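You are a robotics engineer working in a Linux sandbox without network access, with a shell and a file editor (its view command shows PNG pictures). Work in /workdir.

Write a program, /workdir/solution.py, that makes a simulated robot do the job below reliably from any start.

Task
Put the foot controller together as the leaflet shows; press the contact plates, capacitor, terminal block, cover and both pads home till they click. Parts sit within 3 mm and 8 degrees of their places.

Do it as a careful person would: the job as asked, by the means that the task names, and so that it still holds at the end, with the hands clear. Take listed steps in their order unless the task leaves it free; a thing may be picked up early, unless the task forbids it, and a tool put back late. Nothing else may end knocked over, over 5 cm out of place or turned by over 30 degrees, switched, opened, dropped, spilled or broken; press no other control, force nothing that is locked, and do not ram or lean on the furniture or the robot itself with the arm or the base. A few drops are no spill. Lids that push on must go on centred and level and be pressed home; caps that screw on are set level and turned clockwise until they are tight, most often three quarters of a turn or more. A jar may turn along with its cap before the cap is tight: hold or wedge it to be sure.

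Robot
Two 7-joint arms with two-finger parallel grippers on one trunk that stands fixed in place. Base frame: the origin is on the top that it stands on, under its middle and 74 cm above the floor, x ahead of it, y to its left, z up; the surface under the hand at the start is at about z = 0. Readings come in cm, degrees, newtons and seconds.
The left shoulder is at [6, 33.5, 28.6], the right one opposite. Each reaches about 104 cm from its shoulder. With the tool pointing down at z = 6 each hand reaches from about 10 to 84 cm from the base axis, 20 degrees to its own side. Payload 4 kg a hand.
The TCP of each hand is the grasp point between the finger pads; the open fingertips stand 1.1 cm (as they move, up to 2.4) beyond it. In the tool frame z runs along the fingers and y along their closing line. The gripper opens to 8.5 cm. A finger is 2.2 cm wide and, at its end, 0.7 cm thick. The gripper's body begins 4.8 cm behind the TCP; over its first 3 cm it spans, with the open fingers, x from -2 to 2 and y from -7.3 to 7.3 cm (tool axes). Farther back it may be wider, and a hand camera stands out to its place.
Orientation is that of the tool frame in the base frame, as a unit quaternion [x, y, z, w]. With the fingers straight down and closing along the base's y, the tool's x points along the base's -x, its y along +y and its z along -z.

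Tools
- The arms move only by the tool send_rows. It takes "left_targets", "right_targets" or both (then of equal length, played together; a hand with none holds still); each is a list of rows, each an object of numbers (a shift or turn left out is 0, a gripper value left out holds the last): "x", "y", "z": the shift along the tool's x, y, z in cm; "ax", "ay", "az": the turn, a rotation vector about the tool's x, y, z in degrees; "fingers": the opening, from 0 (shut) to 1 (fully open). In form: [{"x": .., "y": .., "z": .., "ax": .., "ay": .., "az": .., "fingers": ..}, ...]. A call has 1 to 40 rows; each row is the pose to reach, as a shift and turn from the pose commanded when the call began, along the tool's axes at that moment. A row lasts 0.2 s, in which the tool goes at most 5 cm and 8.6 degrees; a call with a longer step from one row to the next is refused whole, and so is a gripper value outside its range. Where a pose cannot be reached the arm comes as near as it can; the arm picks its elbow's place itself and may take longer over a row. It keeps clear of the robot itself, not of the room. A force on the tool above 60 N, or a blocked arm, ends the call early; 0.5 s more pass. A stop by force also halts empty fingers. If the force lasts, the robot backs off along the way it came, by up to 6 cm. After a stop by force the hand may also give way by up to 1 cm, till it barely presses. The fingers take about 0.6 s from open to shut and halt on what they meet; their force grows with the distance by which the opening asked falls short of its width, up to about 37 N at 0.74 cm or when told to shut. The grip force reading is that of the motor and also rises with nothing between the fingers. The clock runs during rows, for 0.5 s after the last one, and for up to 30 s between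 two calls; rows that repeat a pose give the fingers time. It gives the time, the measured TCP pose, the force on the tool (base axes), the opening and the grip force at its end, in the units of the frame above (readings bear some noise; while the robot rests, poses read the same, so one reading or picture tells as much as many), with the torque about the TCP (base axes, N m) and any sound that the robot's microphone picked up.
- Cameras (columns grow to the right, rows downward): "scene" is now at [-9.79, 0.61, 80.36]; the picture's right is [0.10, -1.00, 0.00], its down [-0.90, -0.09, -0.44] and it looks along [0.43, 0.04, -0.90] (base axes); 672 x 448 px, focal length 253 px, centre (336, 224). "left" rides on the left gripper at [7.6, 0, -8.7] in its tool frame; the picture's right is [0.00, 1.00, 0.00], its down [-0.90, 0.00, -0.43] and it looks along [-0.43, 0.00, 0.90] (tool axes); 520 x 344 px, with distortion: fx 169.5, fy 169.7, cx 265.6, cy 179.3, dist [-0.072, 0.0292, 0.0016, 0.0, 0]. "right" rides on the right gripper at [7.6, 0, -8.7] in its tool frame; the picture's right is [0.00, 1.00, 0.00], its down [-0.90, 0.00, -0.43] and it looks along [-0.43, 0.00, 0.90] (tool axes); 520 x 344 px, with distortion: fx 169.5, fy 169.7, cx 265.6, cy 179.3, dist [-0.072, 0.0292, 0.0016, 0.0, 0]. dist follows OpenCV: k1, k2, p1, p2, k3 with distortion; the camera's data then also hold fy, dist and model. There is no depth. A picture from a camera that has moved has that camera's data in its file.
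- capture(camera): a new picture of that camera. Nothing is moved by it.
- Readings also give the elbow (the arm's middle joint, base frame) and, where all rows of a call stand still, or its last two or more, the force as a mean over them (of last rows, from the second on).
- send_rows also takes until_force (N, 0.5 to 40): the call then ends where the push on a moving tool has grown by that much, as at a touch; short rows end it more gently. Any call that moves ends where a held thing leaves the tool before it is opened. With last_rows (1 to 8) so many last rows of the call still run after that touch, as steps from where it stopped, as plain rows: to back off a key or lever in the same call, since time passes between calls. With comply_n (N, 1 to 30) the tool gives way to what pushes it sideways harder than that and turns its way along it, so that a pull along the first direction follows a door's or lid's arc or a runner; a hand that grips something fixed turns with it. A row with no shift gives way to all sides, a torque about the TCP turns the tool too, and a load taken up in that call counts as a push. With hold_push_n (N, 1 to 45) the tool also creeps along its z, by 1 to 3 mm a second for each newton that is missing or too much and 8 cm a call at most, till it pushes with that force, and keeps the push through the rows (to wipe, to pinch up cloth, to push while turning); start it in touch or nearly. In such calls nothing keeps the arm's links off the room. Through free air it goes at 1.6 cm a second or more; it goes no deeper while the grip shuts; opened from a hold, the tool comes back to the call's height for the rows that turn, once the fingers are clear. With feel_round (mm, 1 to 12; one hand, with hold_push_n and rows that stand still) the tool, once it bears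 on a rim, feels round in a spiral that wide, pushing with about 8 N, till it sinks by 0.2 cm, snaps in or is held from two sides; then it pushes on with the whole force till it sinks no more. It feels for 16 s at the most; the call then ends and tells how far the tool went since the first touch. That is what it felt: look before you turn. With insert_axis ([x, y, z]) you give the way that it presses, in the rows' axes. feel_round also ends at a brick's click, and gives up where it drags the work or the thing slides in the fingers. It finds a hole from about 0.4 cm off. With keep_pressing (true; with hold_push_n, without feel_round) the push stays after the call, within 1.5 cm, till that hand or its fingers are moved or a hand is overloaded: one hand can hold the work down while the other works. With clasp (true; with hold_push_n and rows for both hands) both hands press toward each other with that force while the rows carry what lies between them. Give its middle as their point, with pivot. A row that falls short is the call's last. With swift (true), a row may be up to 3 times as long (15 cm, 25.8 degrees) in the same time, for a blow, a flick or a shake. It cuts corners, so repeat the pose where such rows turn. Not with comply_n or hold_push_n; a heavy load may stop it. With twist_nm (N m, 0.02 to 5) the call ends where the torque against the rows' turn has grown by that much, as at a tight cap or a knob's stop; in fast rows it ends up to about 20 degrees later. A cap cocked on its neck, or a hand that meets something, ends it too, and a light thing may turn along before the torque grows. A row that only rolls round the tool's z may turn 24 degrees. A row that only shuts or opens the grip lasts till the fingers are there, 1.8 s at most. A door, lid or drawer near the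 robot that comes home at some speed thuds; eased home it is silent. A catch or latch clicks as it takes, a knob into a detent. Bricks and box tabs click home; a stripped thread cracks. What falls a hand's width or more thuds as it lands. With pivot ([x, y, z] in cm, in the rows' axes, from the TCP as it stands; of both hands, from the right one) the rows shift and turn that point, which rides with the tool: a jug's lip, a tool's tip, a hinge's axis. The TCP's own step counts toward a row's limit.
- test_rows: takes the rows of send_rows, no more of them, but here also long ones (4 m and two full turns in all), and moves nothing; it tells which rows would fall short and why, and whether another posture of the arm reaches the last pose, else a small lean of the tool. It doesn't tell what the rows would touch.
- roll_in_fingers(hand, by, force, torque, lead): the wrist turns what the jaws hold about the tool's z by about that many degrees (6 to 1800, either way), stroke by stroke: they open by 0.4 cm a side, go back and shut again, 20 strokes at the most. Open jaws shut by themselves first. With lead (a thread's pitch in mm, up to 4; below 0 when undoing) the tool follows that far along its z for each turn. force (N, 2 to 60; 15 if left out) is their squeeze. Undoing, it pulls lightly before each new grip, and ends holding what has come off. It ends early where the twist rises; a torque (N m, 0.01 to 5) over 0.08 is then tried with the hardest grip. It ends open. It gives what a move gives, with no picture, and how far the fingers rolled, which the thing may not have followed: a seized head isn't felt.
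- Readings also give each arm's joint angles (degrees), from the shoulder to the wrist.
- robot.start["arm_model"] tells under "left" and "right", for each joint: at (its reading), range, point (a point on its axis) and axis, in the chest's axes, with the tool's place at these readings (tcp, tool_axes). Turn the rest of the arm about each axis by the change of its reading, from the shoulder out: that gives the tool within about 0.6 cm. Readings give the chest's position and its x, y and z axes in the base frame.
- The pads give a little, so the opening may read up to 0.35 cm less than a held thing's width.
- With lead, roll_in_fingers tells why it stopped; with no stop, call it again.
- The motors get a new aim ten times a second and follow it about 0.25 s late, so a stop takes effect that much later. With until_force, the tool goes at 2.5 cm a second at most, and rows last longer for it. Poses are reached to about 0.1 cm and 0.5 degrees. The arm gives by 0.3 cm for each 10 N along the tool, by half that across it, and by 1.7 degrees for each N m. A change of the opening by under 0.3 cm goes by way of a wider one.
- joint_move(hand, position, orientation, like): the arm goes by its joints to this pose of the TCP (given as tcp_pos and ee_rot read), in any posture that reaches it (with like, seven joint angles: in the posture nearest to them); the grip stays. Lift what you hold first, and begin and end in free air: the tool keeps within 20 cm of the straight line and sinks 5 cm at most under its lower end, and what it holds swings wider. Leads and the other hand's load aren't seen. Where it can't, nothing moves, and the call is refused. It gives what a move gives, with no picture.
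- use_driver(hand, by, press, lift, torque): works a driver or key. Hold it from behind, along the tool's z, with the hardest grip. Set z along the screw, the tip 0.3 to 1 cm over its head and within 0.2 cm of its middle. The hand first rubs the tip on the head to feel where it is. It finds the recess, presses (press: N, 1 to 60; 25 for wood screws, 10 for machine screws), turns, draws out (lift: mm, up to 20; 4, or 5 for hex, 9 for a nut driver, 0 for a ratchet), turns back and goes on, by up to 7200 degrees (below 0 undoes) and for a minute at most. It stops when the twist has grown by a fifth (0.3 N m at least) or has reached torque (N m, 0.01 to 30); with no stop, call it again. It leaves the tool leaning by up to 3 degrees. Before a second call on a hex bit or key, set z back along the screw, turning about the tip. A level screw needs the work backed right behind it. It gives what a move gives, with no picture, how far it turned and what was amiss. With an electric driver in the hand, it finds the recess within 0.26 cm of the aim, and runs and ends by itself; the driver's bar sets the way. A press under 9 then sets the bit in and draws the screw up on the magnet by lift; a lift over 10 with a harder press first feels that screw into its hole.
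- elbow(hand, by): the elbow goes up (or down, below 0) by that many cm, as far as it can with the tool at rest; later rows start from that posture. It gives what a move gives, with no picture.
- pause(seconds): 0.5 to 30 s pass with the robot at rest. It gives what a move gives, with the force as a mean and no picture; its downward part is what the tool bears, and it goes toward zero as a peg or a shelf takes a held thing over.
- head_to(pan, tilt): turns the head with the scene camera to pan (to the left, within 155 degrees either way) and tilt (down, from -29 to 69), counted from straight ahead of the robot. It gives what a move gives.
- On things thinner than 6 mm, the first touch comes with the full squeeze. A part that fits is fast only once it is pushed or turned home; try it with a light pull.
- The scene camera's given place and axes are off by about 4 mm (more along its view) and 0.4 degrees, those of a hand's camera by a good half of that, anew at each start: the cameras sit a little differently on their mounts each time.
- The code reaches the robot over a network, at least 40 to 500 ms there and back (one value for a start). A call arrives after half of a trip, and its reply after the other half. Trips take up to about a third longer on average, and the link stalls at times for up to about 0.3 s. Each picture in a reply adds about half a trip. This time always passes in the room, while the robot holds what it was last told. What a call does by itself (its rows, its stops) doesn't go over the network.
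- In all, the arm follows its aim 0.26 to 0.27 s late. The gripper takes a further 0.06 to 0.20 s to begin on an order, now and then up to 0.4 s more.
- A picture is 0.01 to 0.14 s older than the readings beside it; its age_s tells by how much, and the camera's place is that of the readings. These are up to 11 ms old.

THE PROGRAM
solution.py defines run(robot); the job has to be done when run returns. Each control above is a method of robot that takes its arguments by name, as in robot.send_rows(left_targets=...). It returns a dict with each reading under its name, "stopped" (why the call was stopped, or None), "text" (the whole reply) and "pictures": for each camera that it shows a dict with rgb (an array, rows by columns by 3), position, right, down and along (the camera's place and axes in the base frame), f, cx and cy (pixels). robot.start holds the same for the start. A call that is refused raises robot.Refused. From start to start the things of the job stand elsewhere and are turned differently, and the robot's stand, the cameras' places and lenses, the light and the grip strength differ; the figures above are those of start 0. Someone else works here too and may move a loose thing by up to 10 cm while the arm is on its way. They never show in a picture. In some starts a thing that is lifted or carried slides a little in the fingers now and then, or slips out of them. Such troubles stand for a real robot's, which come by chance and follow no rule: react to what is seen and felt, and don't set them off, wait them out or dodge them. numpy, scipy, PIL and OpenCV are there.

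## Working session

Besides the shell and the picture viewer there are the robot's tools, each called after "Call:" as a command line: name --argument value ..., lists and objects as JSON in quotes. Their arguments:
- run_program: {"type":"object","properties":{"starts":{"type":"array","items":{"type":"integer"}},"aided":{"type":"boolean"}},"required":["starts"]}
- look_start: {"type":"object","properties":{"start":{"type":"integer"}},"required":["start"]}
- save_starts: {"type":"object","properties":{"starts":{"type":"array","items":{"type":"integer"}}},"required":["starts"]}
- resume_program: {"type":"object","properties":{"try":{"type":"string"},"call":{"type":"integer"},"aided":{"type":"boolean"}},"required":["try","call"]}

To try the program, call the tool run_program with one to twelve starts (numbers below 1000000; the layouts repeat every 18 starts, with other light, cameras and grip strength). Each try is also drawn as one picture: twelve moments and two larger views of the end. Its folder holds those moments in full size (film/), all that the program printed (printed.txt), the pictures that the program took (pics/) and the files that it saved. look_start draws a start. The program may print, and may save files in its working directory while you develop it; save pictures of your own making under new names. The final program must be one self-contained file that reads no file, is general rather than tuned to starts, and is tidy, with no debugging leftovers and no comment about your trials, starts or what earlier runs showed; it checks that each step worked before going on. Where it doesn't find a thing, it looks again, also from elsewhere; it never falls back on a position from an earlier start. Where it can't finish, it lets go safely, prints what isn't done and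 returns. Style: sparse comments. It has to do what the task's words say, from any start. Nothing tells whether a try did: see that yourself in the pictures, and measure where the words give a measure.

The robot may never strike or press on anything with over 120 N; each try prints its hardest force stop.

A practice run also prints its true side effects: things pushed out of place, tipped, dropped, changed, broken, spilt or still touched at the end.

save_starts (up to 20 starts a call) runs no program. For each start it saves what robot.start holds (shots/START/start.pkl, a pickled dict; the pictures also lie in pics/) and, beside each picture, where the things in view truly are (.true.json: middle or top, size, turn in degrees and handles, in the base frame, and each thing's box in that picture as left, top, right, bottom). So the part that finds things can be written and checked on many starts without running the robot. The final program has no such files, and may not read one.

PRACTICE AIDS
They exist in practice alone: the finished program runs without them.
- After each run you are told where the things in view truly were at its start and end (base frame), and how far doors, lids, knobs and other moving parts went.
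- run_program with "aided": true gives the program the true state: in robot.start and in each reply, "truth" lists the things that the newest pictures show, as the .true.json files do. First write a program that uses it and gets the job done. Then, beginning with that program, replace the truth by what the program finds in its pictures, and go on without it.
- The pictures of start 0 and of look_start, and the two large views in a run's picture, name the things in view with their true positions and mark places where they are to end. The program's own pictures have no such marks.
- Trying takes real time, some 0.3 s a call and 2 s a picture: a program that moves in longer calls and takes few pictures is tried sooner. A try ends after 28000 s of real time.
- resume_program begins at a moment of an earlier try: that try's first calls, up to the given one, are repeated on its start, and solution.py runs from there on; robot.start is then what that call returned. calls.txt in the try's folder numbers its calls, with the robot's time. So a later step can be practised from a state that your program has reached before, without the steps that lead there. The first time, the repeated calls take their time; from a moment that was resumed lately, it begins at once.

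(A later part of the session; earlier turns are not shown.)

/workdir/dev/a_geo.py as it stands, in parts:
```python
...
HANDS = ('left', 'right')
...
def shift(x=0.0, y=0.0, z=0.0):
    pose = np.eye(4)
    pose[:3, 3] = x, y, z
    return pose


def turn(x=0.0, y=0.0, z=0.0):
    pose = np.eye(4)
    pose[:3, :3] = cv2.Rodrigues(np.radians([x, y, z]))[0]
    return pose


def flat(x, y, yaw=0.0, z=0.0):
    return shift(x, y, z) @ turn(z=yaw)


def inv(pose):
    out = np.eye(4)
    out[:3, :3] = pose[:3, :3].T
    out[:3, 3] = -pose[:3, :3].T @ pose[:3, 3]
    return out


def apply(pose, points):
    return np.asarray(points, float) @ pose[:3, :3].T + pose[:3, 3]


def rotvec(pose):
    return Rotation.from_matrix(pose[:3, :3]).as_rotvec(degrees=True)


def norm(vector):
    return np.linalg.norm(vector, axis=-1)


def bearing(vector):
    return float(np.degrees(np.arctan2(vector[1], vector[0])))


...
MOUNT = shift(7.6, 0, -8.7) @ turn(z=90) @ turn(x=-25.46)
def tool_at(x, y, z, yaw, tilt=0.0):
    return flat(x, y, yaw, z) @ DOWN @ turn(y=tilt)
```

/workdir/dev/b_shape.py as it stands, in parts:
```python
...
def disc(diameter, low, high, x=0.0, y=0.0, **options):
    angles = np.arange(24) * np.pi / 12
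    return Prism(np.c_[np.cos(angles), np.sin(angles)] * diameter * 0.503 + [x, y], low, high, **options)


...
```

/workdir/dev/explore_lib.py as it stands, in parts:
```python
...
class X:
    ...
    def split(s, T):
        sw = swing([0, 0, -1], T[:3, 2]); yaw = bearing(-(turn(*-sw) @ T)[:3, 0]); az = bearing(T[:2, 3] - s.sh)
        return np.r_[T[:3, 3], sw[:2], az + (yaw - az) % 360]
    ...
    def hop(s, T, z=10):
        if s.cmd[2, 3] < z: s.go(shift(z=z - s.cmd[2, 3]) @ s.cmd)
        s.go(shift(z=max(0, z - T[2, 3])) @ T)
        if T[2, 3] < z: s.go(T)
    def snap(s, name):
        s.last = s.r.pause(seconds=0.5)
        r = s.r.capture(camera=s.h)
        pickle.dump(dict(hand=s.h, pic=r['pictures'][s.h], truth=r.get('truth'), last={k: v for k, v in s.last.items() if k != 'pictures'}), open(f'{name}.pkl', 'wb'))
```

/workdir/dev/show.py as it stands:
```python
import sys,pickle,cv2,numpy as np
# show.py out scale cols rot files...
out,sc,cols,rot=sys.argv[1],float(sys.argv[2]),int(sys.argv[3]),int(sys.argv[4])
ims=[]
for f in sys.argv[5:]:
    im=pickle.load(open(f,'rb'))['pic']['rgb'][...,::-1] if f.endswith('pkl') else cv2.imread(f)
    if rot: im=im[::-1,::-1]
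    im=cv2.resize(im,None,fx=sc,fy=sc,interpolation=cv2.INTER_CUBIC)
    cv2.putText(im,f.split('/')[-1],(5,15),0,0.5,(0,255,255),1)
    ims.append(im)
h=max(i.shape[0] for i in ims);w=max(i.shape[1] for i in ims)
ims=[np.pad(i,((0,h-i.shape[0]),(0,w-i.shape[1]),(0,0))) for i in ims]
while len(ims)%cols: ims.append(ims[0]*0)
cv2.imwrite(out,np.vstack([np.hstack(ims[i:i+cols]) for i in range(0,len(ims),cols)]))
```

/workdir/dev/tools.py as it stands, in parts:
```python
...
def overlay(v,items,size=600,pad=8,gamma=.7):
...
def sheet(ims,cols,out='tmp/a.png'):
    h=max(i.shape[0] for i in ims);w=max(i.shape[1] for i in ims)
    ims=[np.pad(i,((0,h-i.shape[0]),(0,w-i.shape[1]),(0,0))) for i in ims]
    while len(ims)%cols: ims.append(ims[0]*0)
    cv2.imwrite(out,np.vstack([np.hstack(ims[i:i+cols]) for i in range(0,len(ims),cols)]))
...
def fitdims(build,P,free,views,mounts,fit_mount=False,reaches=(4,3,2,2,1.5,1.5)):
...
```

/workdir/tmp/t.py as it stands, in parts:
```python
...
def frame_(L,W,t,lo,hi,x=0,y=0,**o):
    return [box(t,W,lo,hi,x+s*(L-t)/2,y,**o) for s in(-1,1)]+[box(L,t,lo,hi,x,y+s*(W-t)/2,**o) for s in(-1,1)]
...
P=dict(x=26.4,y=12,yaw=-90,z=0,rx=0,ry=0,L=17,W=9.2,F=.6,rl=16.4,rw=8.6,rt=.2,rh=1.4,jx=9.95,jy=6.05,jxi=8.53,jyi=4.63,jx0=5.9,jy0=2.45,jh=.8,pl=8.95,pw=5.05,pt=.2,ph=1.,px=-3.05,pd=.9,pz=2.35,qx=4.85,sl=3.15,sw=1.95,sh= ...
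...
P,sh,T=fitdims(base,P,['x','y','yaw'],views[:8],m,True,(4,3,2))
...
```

View /workdir/tmp/a.png

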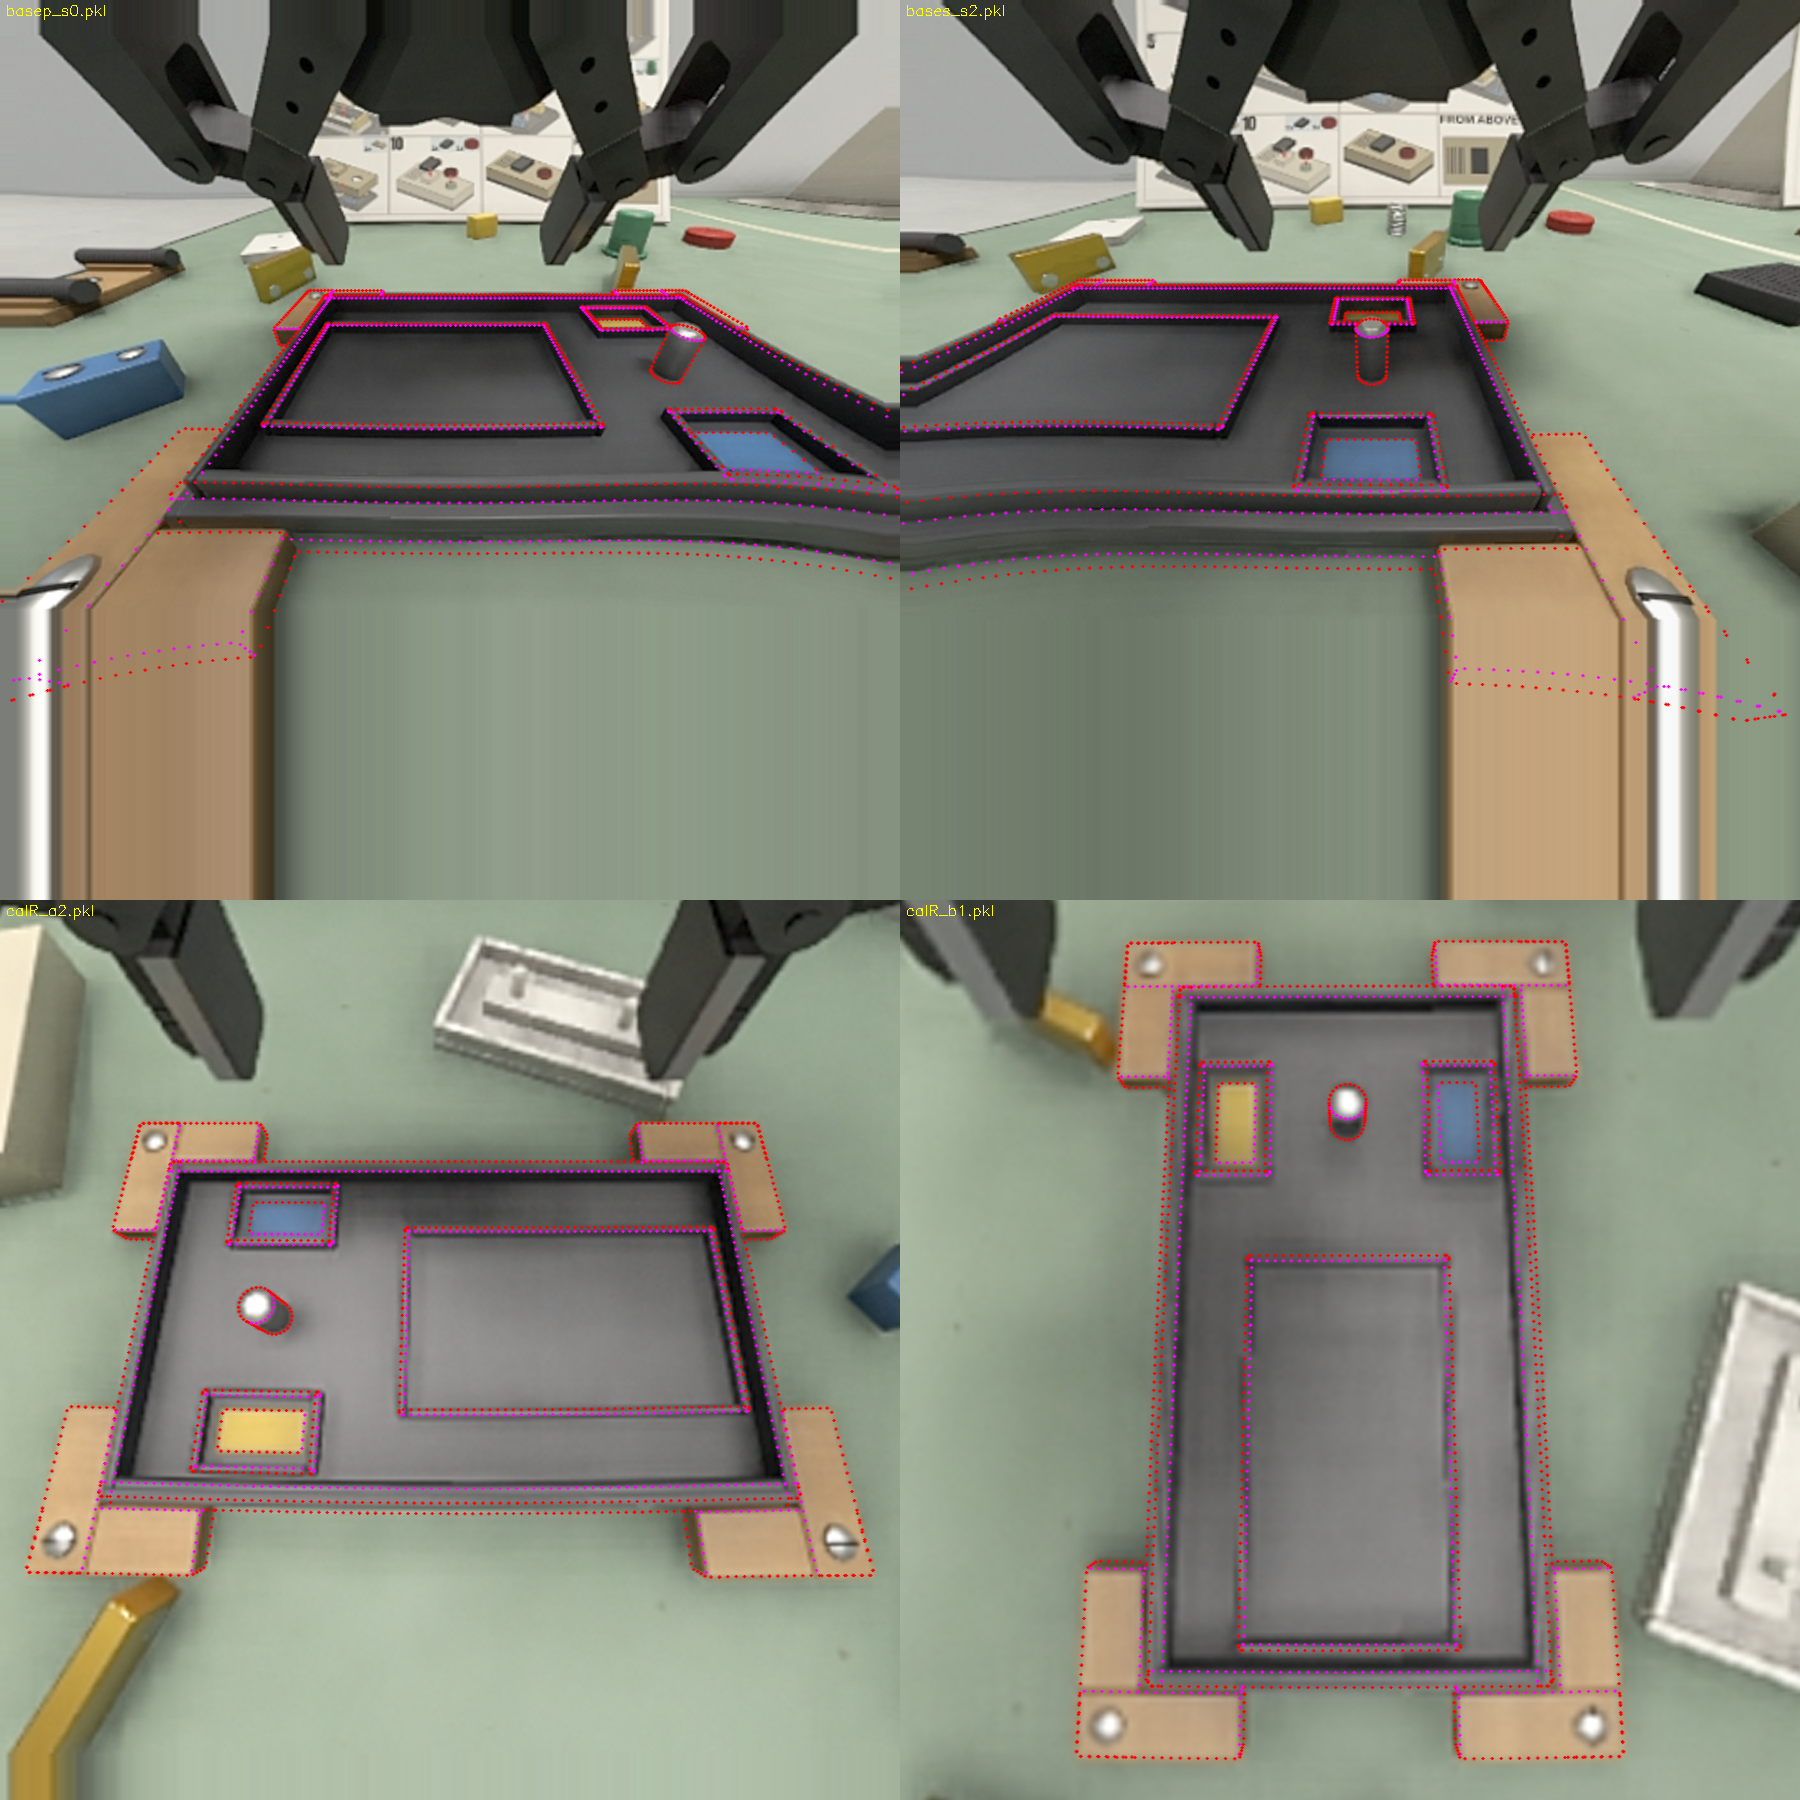

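```bash
cd /workdir; cat > tmp/t2.py <<'EOF'
src=open('tmp/t.py').read().split("views=[")[0]; exec(src)
m=pickle.load(open('tmp/m0.pkl','rb')); m['left']=MOUNT.copy()
VS=lambda *p:[V0(f) for q in p for f in sorted(glob.glob(R+q+'*.pkl'))]
P.update(x=26.385,y=11.872,z=-.03,F=.7,rl=16.4,rw=8.6,rt=.25,rh=1.4,jx0=6.05,jxi=8.55,jyi=4.65,px=-3.2,qx=4.8,sx=4.8,sy=2.9,ml=2.2,mw=1,mz=.71,ph=1.1,sh=1.1,pl=9,pw=5.1,sl=3.2,sw=2)
fitdims(base,P,['x','y','z','yaw','F','rl','rw','rt','rh','jx','jy','jx0','jy0','jh','mz','ph','sh'],VS('base','calR_a'),m,True,(2,2,1.5))
print(m['right'][:3,3],rotvec(inv(MOUNT)@m['right']))
ims=[]
def go(name,fn,P,fix=(),show=(0,),**k):
    def b(P):
        g=type('P',(),P); r=fn(g); return r[0],r[1],flat(g.x,g.y,g.yaw,-.03)
    vs=VS(name); print(name,end=' '); P,sh,T=fitdims(b,P,[a for a in P if a not in fix],vs,m,**k); ims.extend(overlay(vs[i],[(sh,T)],480) for i in show)
go('block',lambda g:([box(g.L,g.W,0,g.F,edges='b')]+frame_(g.L,g.W,g.t,g.F,g.H)+[box(g.rl,g.rw,g.F,g.rh)]+[disc(g.pd,g.rh,g.ph,s*g.px) for s in(-1,1)],[]),dict(x=16.2,y=16.07,yaw=-111,L=8.4,W=4.5,F=.5,t=.25,H=1.3,rl=5.6,rw=1.2,rh=1.3,pd=.6,ph=2.5,px=1.9),show=(0,1,3,4))
go('cont_',lambda g:([box(g.L,g.W,0,g.H)],[]),dict(x=34.4,y=4.17,yaw=62,L=.7,W=3.8,H=2.2),show=())
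go('cap_',lambda g:([box(g.L,g.W,0,g.H)],[]),dict(x=45.8,y=11.17,yaw=121,L=2.6,W=1.4,H=2.),show=())
go('term_',lambda g:([box(g.L,g.W,0,g.H)],[]),dict(x=25.5,y=25.07,yaw=-52,L=2.6,W=1.4,H=1.8),show=(0,))
go('heel_',lambda g:([box(g.L,g.W,0,g.H)],[]),dict(x=31.8,y=-12.43,yaw=14,L=3.3,W=5.1,H=1.2),show=())
go('toe_',lambda g:([disc(g.D,0,g.H)],[]),dict(x=44,y=-9.23,yaw=0,D=3.5,H=1.2),['yaw'],show=())
go('spring_',lambda g:([disc(g.D,0,g.H)],[]),dict(x=42.6,y=5.27,yaw=0,D=1.5,H=2.2),['yaw'],show=(0,1))
go('plunger_',lambda g:([disc(g.D,0,g.F),disc(g.d,g.F,g.H)],[]),dict(x=40.9,y=.27,yaw=0,D=3.4,d=2.6,F=.3,H=3.3),['yaw'])
go('cover_',lambda g:([box(g.L,g.W,0,g.H),box(g.bl,g.bw,g.H,g.bh,g.bx)],[disc(g.hd,0,g.H,g.hx,edges='t')]),dict(x=19.5,y=-9.93,yaw=101,L=17,W=9.2,H=3.2,bl=2.6,bw=4.4,bh=4,bx=-1.2,hd=2.9,hx=4.8),show=(0,4,8))
go('plate_',lambda g:([box(g.L,g.W,0,g.H)],[disc(g.hd,0,g.H,s*g.hx,edges='t') for s in(-1,1)]),dict(x=42.1,y=28.7,yaw=19,L=5.6,W=4.4,H=.8,hd=.7,hx=1.9),fit_mount=True,show=(2,))
go('rod_',lambda g:([box(g.cw,g.cl,0,g.ch)]+[disc(g.D,-g.L/2,g.L/2,frame=shift(0,s*2.5,g.rz)@turn(y=90)) for s in(-1,1)]+[box(g.cw,g.t,g.ch,g.th,0,s*2.5+k*g.ty) for s in(-1,1) for k in(-1,1)],[]),dict(x=33.9,y=35.5,yaw=-90,L=5.6,D=1.2,rz=1.4,cw=4.2,cl=7.6,ch=.8,t=.25,th=1.1,ty=.75),show=(0,1,3,4))
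sheet(ims,4); pickle.dump(m,open('tmp/m1.pkl','wb'))
EOF
python3 tmp/t2.py
```

```text
{'x': 26.388, 'y': 11.872, 'z': -0.04, 'yaw': -89.939, 'F': 0.684, 'rl': 16.473, 'rw': 8.641, 'rt': 0.247, 'rh': 1.538, 'jx': 9.966, 'jy': 6.073, 'jx0': 6.029, 'jy0': 2.433, 'jh': 0.847, 'mz': 0.698, 'ph': 1.133, 'sh': 1.121} med 0.352 17056
[ 7.711  0.078 -8.828] [ 0.118  0.259 -0.094]
block {'x': 16.166, 'y': 16.023, 'yaw': -110.771, 'L': 8.244, 'W': 4.459, 'F': 0.511, 't': 0.26, 'H': 1.344, 'rl': 5.781, 'rw': 1.213, 'rh': 1.391, 'pd': 0.495, 'ph': 2.485, 'px': 1.898} med 0.239 3331
cont_ {'x': 34.414, 'y': 4.143, 'yaw': 62.177, 'L': 0.681, 'W': 3.753, 'H': 2.159} med 0.406 552
cap_ {'x': 45.829, 'y': 11.158, 'yaw': 121.59, 'L': 2.494, 'W': 1.346, 'H': 1.962} med 0.126 140
term_ {'x': 25.526, 'y': 25.084, 'yaw': -52.083, 'L': 2.55, 'W': 1.325, 'H': 1.725} med 0.094 148
heel_ {'x': 31.743, 'y': -12.392, 'yaw': 14.333, 'L': 3.254, 'W': 5.026, 'H': 1.157} med 0.152 387
toe_ {'x': 44.007, 'y': -9.223, 'D': 3.471, 'H': 1.03} med 0.134 256
spring_ {'x': 42.621, 'y': 5.298, 'D': 1.4, 'H': 2.058} med 0.269 100
plunger_ {'x': 40.868, 'y': 0.257, 'D': 3.358, 'd': 2.542, 'F': 0.37, 'H': 3.297} med 0.226 490
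cover_ {'x': 19.456, 'y': -9.874, 'yaw': 101.386, 'L': 16.961, 'W': 9.137, 'H': 2.713, 'bl': 2.511, 'bw': 4.327, 'bh': 3.939, 'bx': -1.504, 'hd': 2.825, 'hx': 4.795} med 0.281 3208
plate_ {'x': 42.042, 'y': 28.707, 'yaw': 18.886, 'L': 5.705, 'W': 4.459, 'H': 1.092, 'hd': 0.672, 'hx': 1.948} med 0.12 653
rod_ {'x': 33.853, 'y': 35.466, 'yaw': -90.444, 'L': 5.683, 'D': 1.399, 'rz': 1.624, 'cw': 4.084, 'cl': 7.361, 'ch': 0.818, 't': 0.272, 'th': 1.082, 'ty': 0.744} med 0.344 1756
```

View /workdir/tmp/a.png

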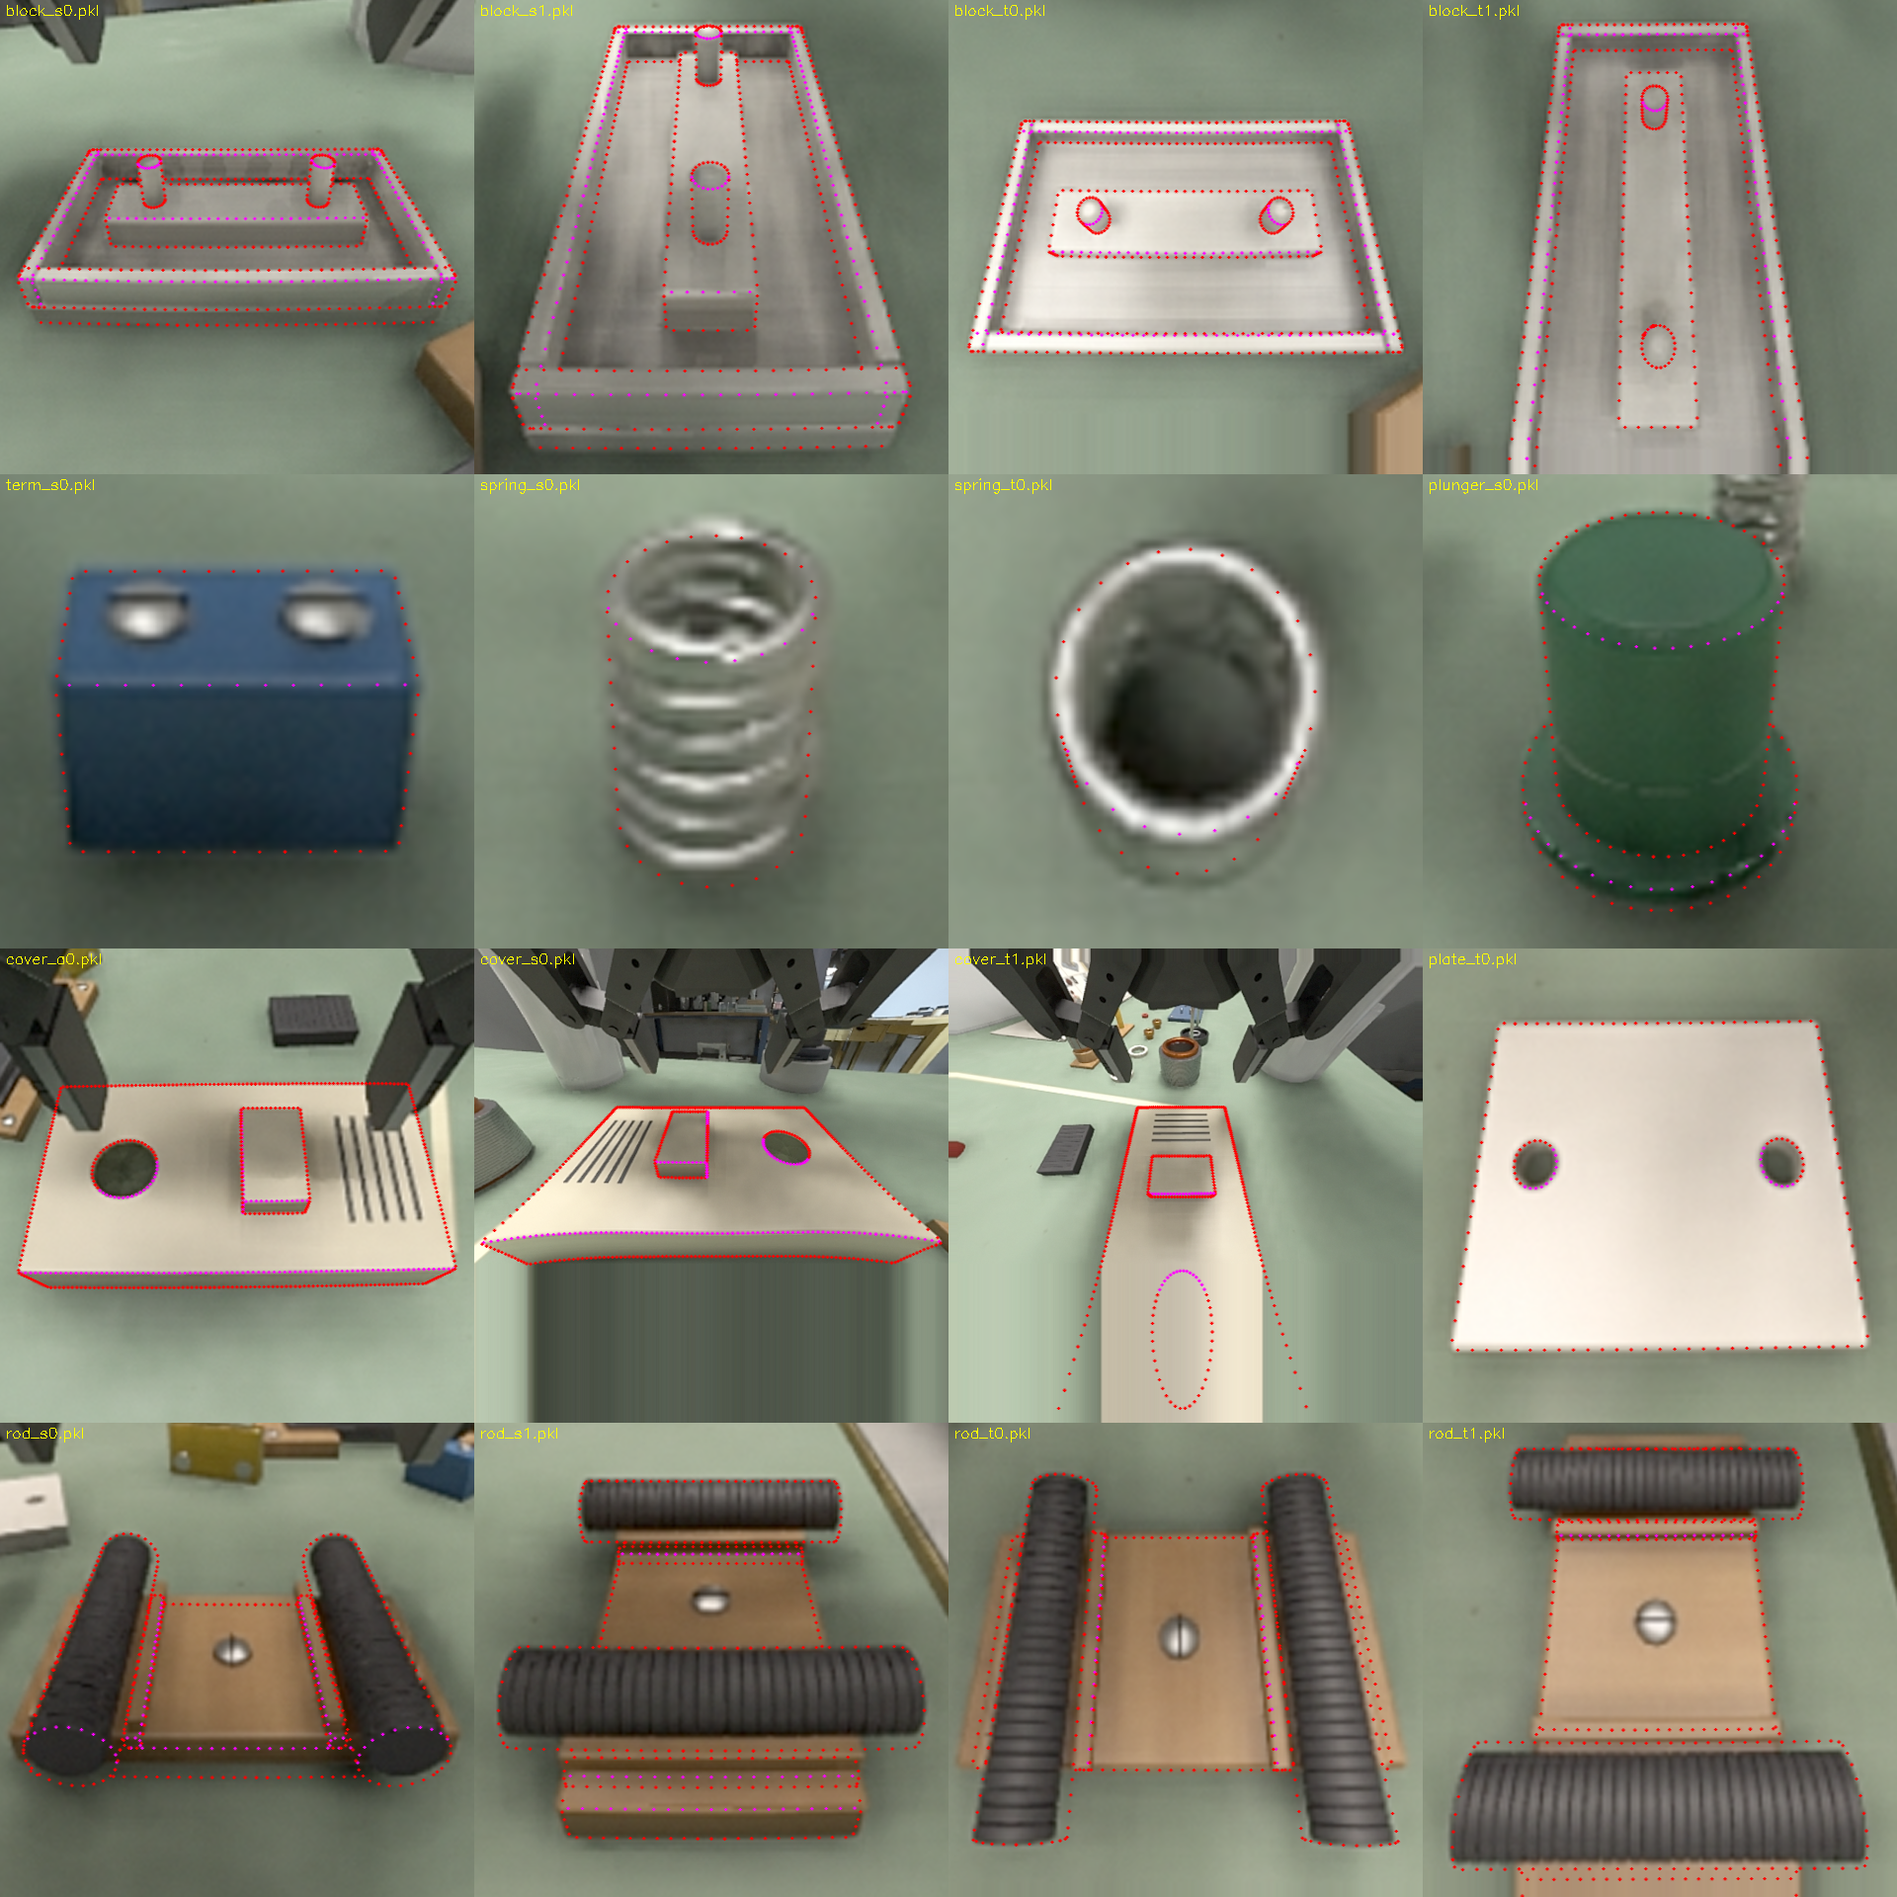

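```bash
cd /workdir
cat > dev/e1.py <<'EOF'
def run(robot):
    L, R = X(robot, 'left'), X(robot, 'right')
    L.go(tool_at(15, 62, 32, 0))
    R.go(tool_at(22, 12, 12, 210, -40)); R.snap('m0')
    R.go(tool_at(6, 18, 12, 260, -35)); R.snap('m1')
    for o in (8.5, 3):
      for yaw in (0, -90, 180, 90):
        R.go(tool_at(24, 10, 8, yaw), fingers=o)
        out = []
        for th in (-30, 0, 30, 60, 90):
            d = np.array([np.cos(np.radians(th)), np.sin(np.radians(th))])
            rs = np.arange(22, 3, -1.0); rows = []
            for r in rs:
                D = inv(R.cmd) @ tool_at(*(d * r), 3, yaw)
                rows.append(dict(zip(('x', 'y', 'z', 'ax', 'ay', 'az'), map(float, np.r_[D[:3, 3], rotvec(D)]))))
            t = robot.test_rows(right_targets=rows)['text']
            import re
            m = re.search(r'rows? (\d+)', t); out.append(rs[int(m.group(1)) - 1] if m else 0)
            if yaw == 0 and th in (30, 90): print(t)
        print(o, yaw, np.array(out))
EOF
cat dev/a_geo.py dev/explore_lib.py dev/e1.py > solution.py
```

```text
(no output)
```

Call:
run_program --starts '[0]' --aided true

```text
start 0: the program ran to its end; ended at 50 s after 58 calls; force stops 0; side effects: none; picture: runs/007_start0/film.png
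truly, at the start (base frame, cm): porcelain block middle [16.2, 16.2, 1.3], turned -111.0 degrees; carbon rod middle [31.4, 35.5, 1.4], turned -90.0 degrees; carbon rod middle [36.4, 35.5, 1.4], turned -90.0 degrees; porcelain plate middle [42.1, 28.7, 0.4], turned 19.0 degrees; return spring middle [42.6, 5.4, 1.1], turned -77.0 degrees; plunger middle [40.9, 0.4, 1.7], turned -98.0 degrees; contact plate middle [34.4, 4.3, 1.1], turned 62.0 degrees; contact plate middle [34.3, 24.1, 1.1], turned -110.0 degrees; capacitor middle [45.8, 11.3, 1.0], turned 121.0 degrees; terminal block middle [25.5, 25.2, 0.9], turned -52.0 degrees; controller cover middle [19.5, -9.8, 2.0], turned 101.0 degrees; toe pad middle [44.0, -9.1, 0.6], turned -74.0 degrees; heel pad middle [31.8, -12.3, 0.6], turned 14.0 degrees; folded blue t-shirt middle [23.6, 53.5, 3.1], turned -89.0 degrees; controller leaflet middle [59.9, 10.8, 13.3], turned -89.0 degrees; folded blue t-shirt middle [23.9, 53.9, 1.0], turned -91.0 degrees
truly, at the end (base frame, cm): porcelain block middle [16.2, 16.2, 1.3], turned -111.0 degrees; carbon rod middle [31.4, 35.5, 1.4], turned -90.0 degrees; carbon rod middle [36.4, 35.5, 1.4], turned -90.0 degrees; porcelain plate middle [42.1, 28.7, 0.4], turned 19.0 degrees; return spring middle [42.6, 5.4, 1.1], turned -77.0 degrees; plunger middle [40.9, 0.4, 1.7], turned -98.0 degrees; contact plate middle [34.4, 4.3, 1.1], turned 62.0 degrees; contact plate middle [34.3, 24.1, 1.1], turned -110.0 degrees; capacitor middle [45.8, 11.3, 1.0], turned 121.0 degrees; terminal block middle [25.5, 25.2, 0.9], turned -52.0 degrees; controller cover middle [19.5, -9.8, 2.0], turned 101.0 degrees; toe pad middle [44.0, -9.1, 0.6], turned -74.0 degrees; heel pad middle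 [31.8, -12.3, 0.6], turned 14.0 degrees; controller base middle [26.4, 12.0, 1.3], turned -90.0 degrees; folded blue t-shirt middle [23.6, 53.5, 3.1], turned -89.0 degrees; folded blue t-shirt middle [23.9, 53.9, 1.0], turned -91.0 degrees
SHORT right (np.float64(4.276926466517749), np.float64(12.914213772794794)) None ['right hand out of reach, approached as far as the arm can', "right joints allow a turn about the tool's z of"]
right hand would fall short: row 15, 16, 17, 18, 19 (row 15: the arm would meet the robot's body; short by 0.5 cm and 0.0 degrees; no clear posture reaches the last pose from here)
right hand would fall short: row 13, 14, 15, 16, 17, 18, 19 (row 13: the arm would meet the robot's body; short by 1.2 cm and 0.0 degrees; no clear posture reaches the last pose from here)
8.5 0 [ 8. 10.  8.  9. 10.]
8.5 -90 [ 9. 10.  9.  7. 22.]
8.5 180 [ 7.  6.  7.  9. 10.]
8.5 90 [ 9. 10.  9.  8. 11.]
right hand would fall short: row 15, 16, 17, 18, 19 (row 15: the arm would meet the robot's body; short by 0.5 cm and 0.0 degrees; no clear posture reaches the last pose from here)
right hand would fall short: row 14, 15, 16, 17, 18, 19 (row 14: the arm would meet the robot's body; short by 0.7 cm and 0.0 degrees; no clear posture reaches the last pose from here)
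3 0 [ 8. 10.  8.  8.  9.]
3 -90 [ 8.  9.  8.  7. 22.]
3 180 [7. 6. 7. 8. 9.]
3 90 [ 8.  9.  8.  8. 11.]
```

```bash
cd /workdir; R=runs/006_start0; python3 dev/show.py tmp/a.png 1.2 3 1 runs/007_start0/m?.pkl $R/touch_{8.5,4.5,1.5,0}.pkl
```

```text
(no output)
```

View /workdir/tmp/a.png

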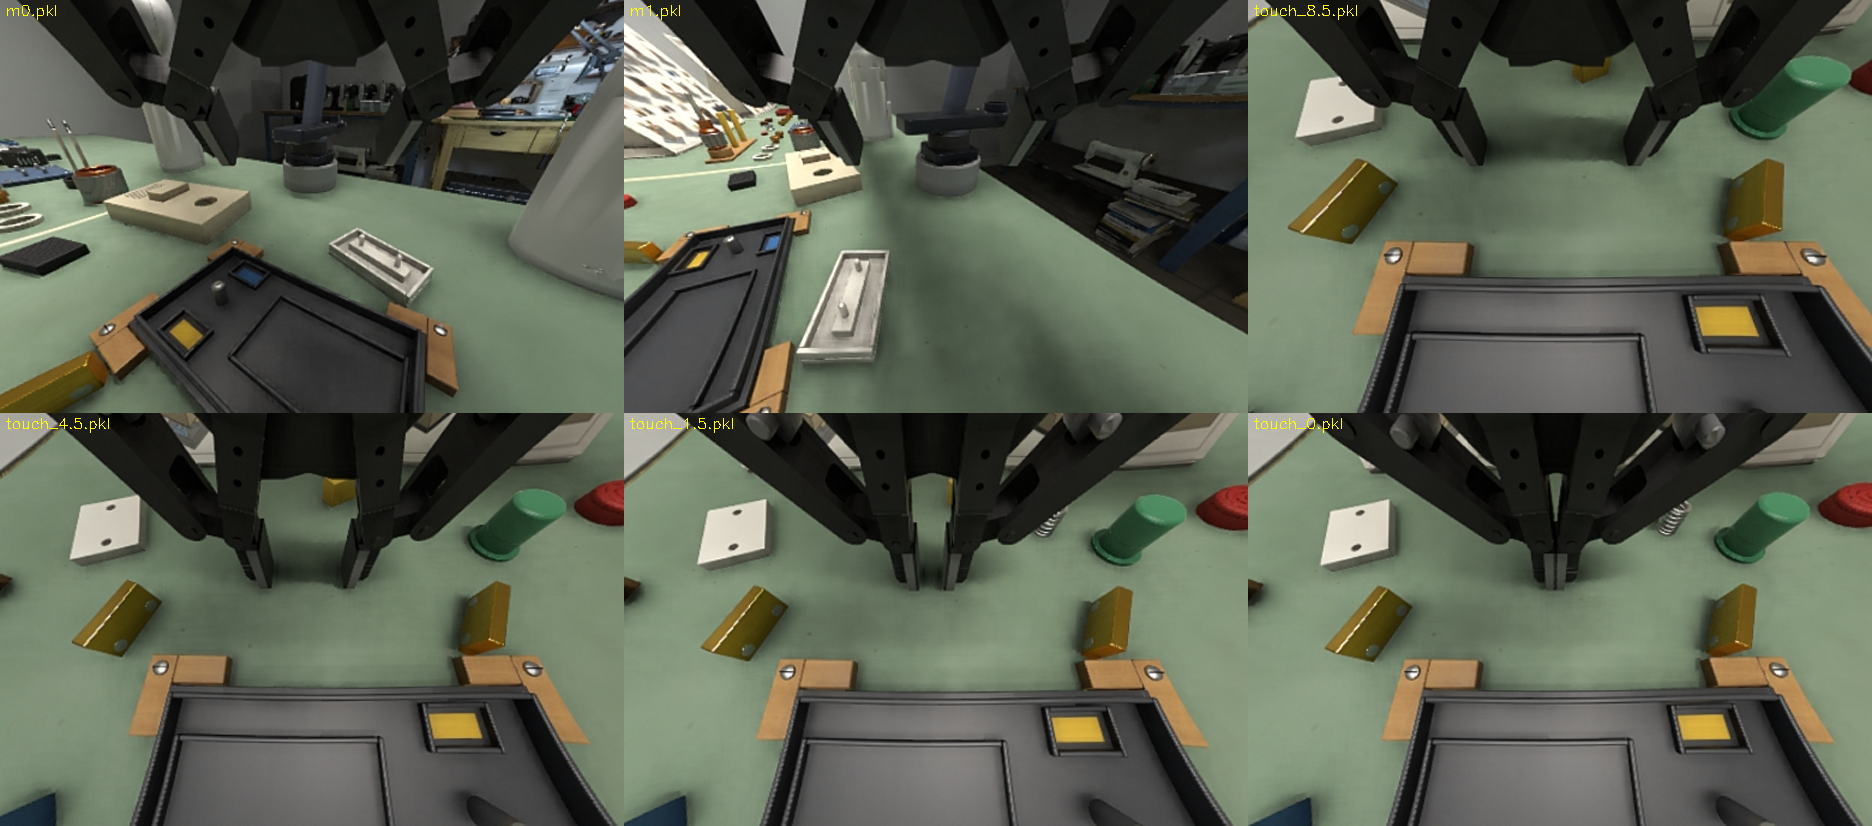

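```bash
cd /workdir; cat > dev/e2.py <<'EOF'
def run(robot):
    A = {h: X(robot, h) for h in HANDS}
    import json
    th = {}
    for t in robot.start['truth']: th[(t['name'], tuple(t['centre']))] = t
    rods = [t for t in th.values() if t['name'] == 'carbon rod']
    yaw = round(rods[1]['yaw'] / 45) * 45; c = (np.array(rods[0]['centre']) + rods[1]['centre']) / 2
    B = flat(c[0], c[1], yaw) @ shift(23.5, -7.5)
    turned = yaw < -100
    park = {'left': tool_at(15, 60, 32, 0), 'right': tool_at(33, -26, 32, -30) if turned else tool_at(32, -42, 32, -60)}
    cur = [None]
    def ok(b, T):
        w = T[:3, 3] - 31 * T[:3, 2]; d = norm(w - [*b.sh, 28.6]); u = (b.split(T)[5] - bearing(T[:2, 3] - b.sh)) % 360
        cam = (T @ MOUNT)[:3, 3]
        lf = [apply(inv(B), q) for q in (T[:3, 3], cam, w)]
        return 27 < d < 71 and 20 < u < 340 and min(norm(T[:2, 3]), norm(cam[:2])) > 12 and all(q[1] < 20 + .33 * q[2] for q in lf) and norm(T[:2, 3] - b.sh * [1, -1]) > 14 and norm(cam[:2] - b.sh * [1, -1]) > 10
    def look(name, p, z, ang):
        best = None
        for h in (['left'] if turned else HANDS):
            b = A[h]
            for y in range(0, 360, 20):
                for tilt in (0, -12, 12, -25):
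                    T = tool_at(0, 0, z, y, tilt); cam = (T @ MOUNT)[:3, 3]
                    d = np.array([np.cos(np.radians(y)), np.sin(np.radians(y))])
                    T = shift(*(p[:2] - d * cam[2] * np.tan(np.radians(ang - tilt)) - cam[:2])) @ T
                    if ok(b, T):
                        cost = abs(tilt) * 10 + abs(b.split(T)[5] - b.split(b.cmd)[5]) * .3 + 100 * (h != cur[0])
                        if best is None or cost < best[0]: best = cost, h, T
        if best is None: print('no look', name, p); return
        _, h, T = best
        if h != cur[0]:
            o = 'left' if h == 'right' else 'right'
            A[o].hop(park[o], 25); cur[0] = h
        A[h].hop(T); A[h].snap(name)
    k = 0
    for x, y in ((25, 12), (25, -10), (3, -10), (3, 12), (-19, 12), (-19, -10)):
        look(f'survey_{k}', apply(B, [x, y, 0]), 17, 8); k += 1
    look('base_0', B[:3, 3], 8, 10)
    names = ('porcelain', 'carbon', 'spring', 'plunger', 'contact', 'capacitor', 'terminal', 'cover', ' pad')
    for t in sorted(th.values(), key=lambda t: t['centre'][1]):
        if any(n in t['name'] for n in names):
            look(f"close_{k}_{t['name'].replace(' ', '-')}", np.array(t['centre']), 9 if 'cover' in t['name'] else 6, 22); k += 1
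    A[cur[0]].hop(park[cur[0]], 25)
    r = robot.capture(camera='scene')
    pickle.dump(dict(hand='scene', pic=r['pictures']['scene'], truth=r['truth']), open('scene.pkl', 'wb'))
EOF
cat dev/a_geo.py dev/explore_lib.py dev/e2.py > solution.py
```

```text
(no output)
```

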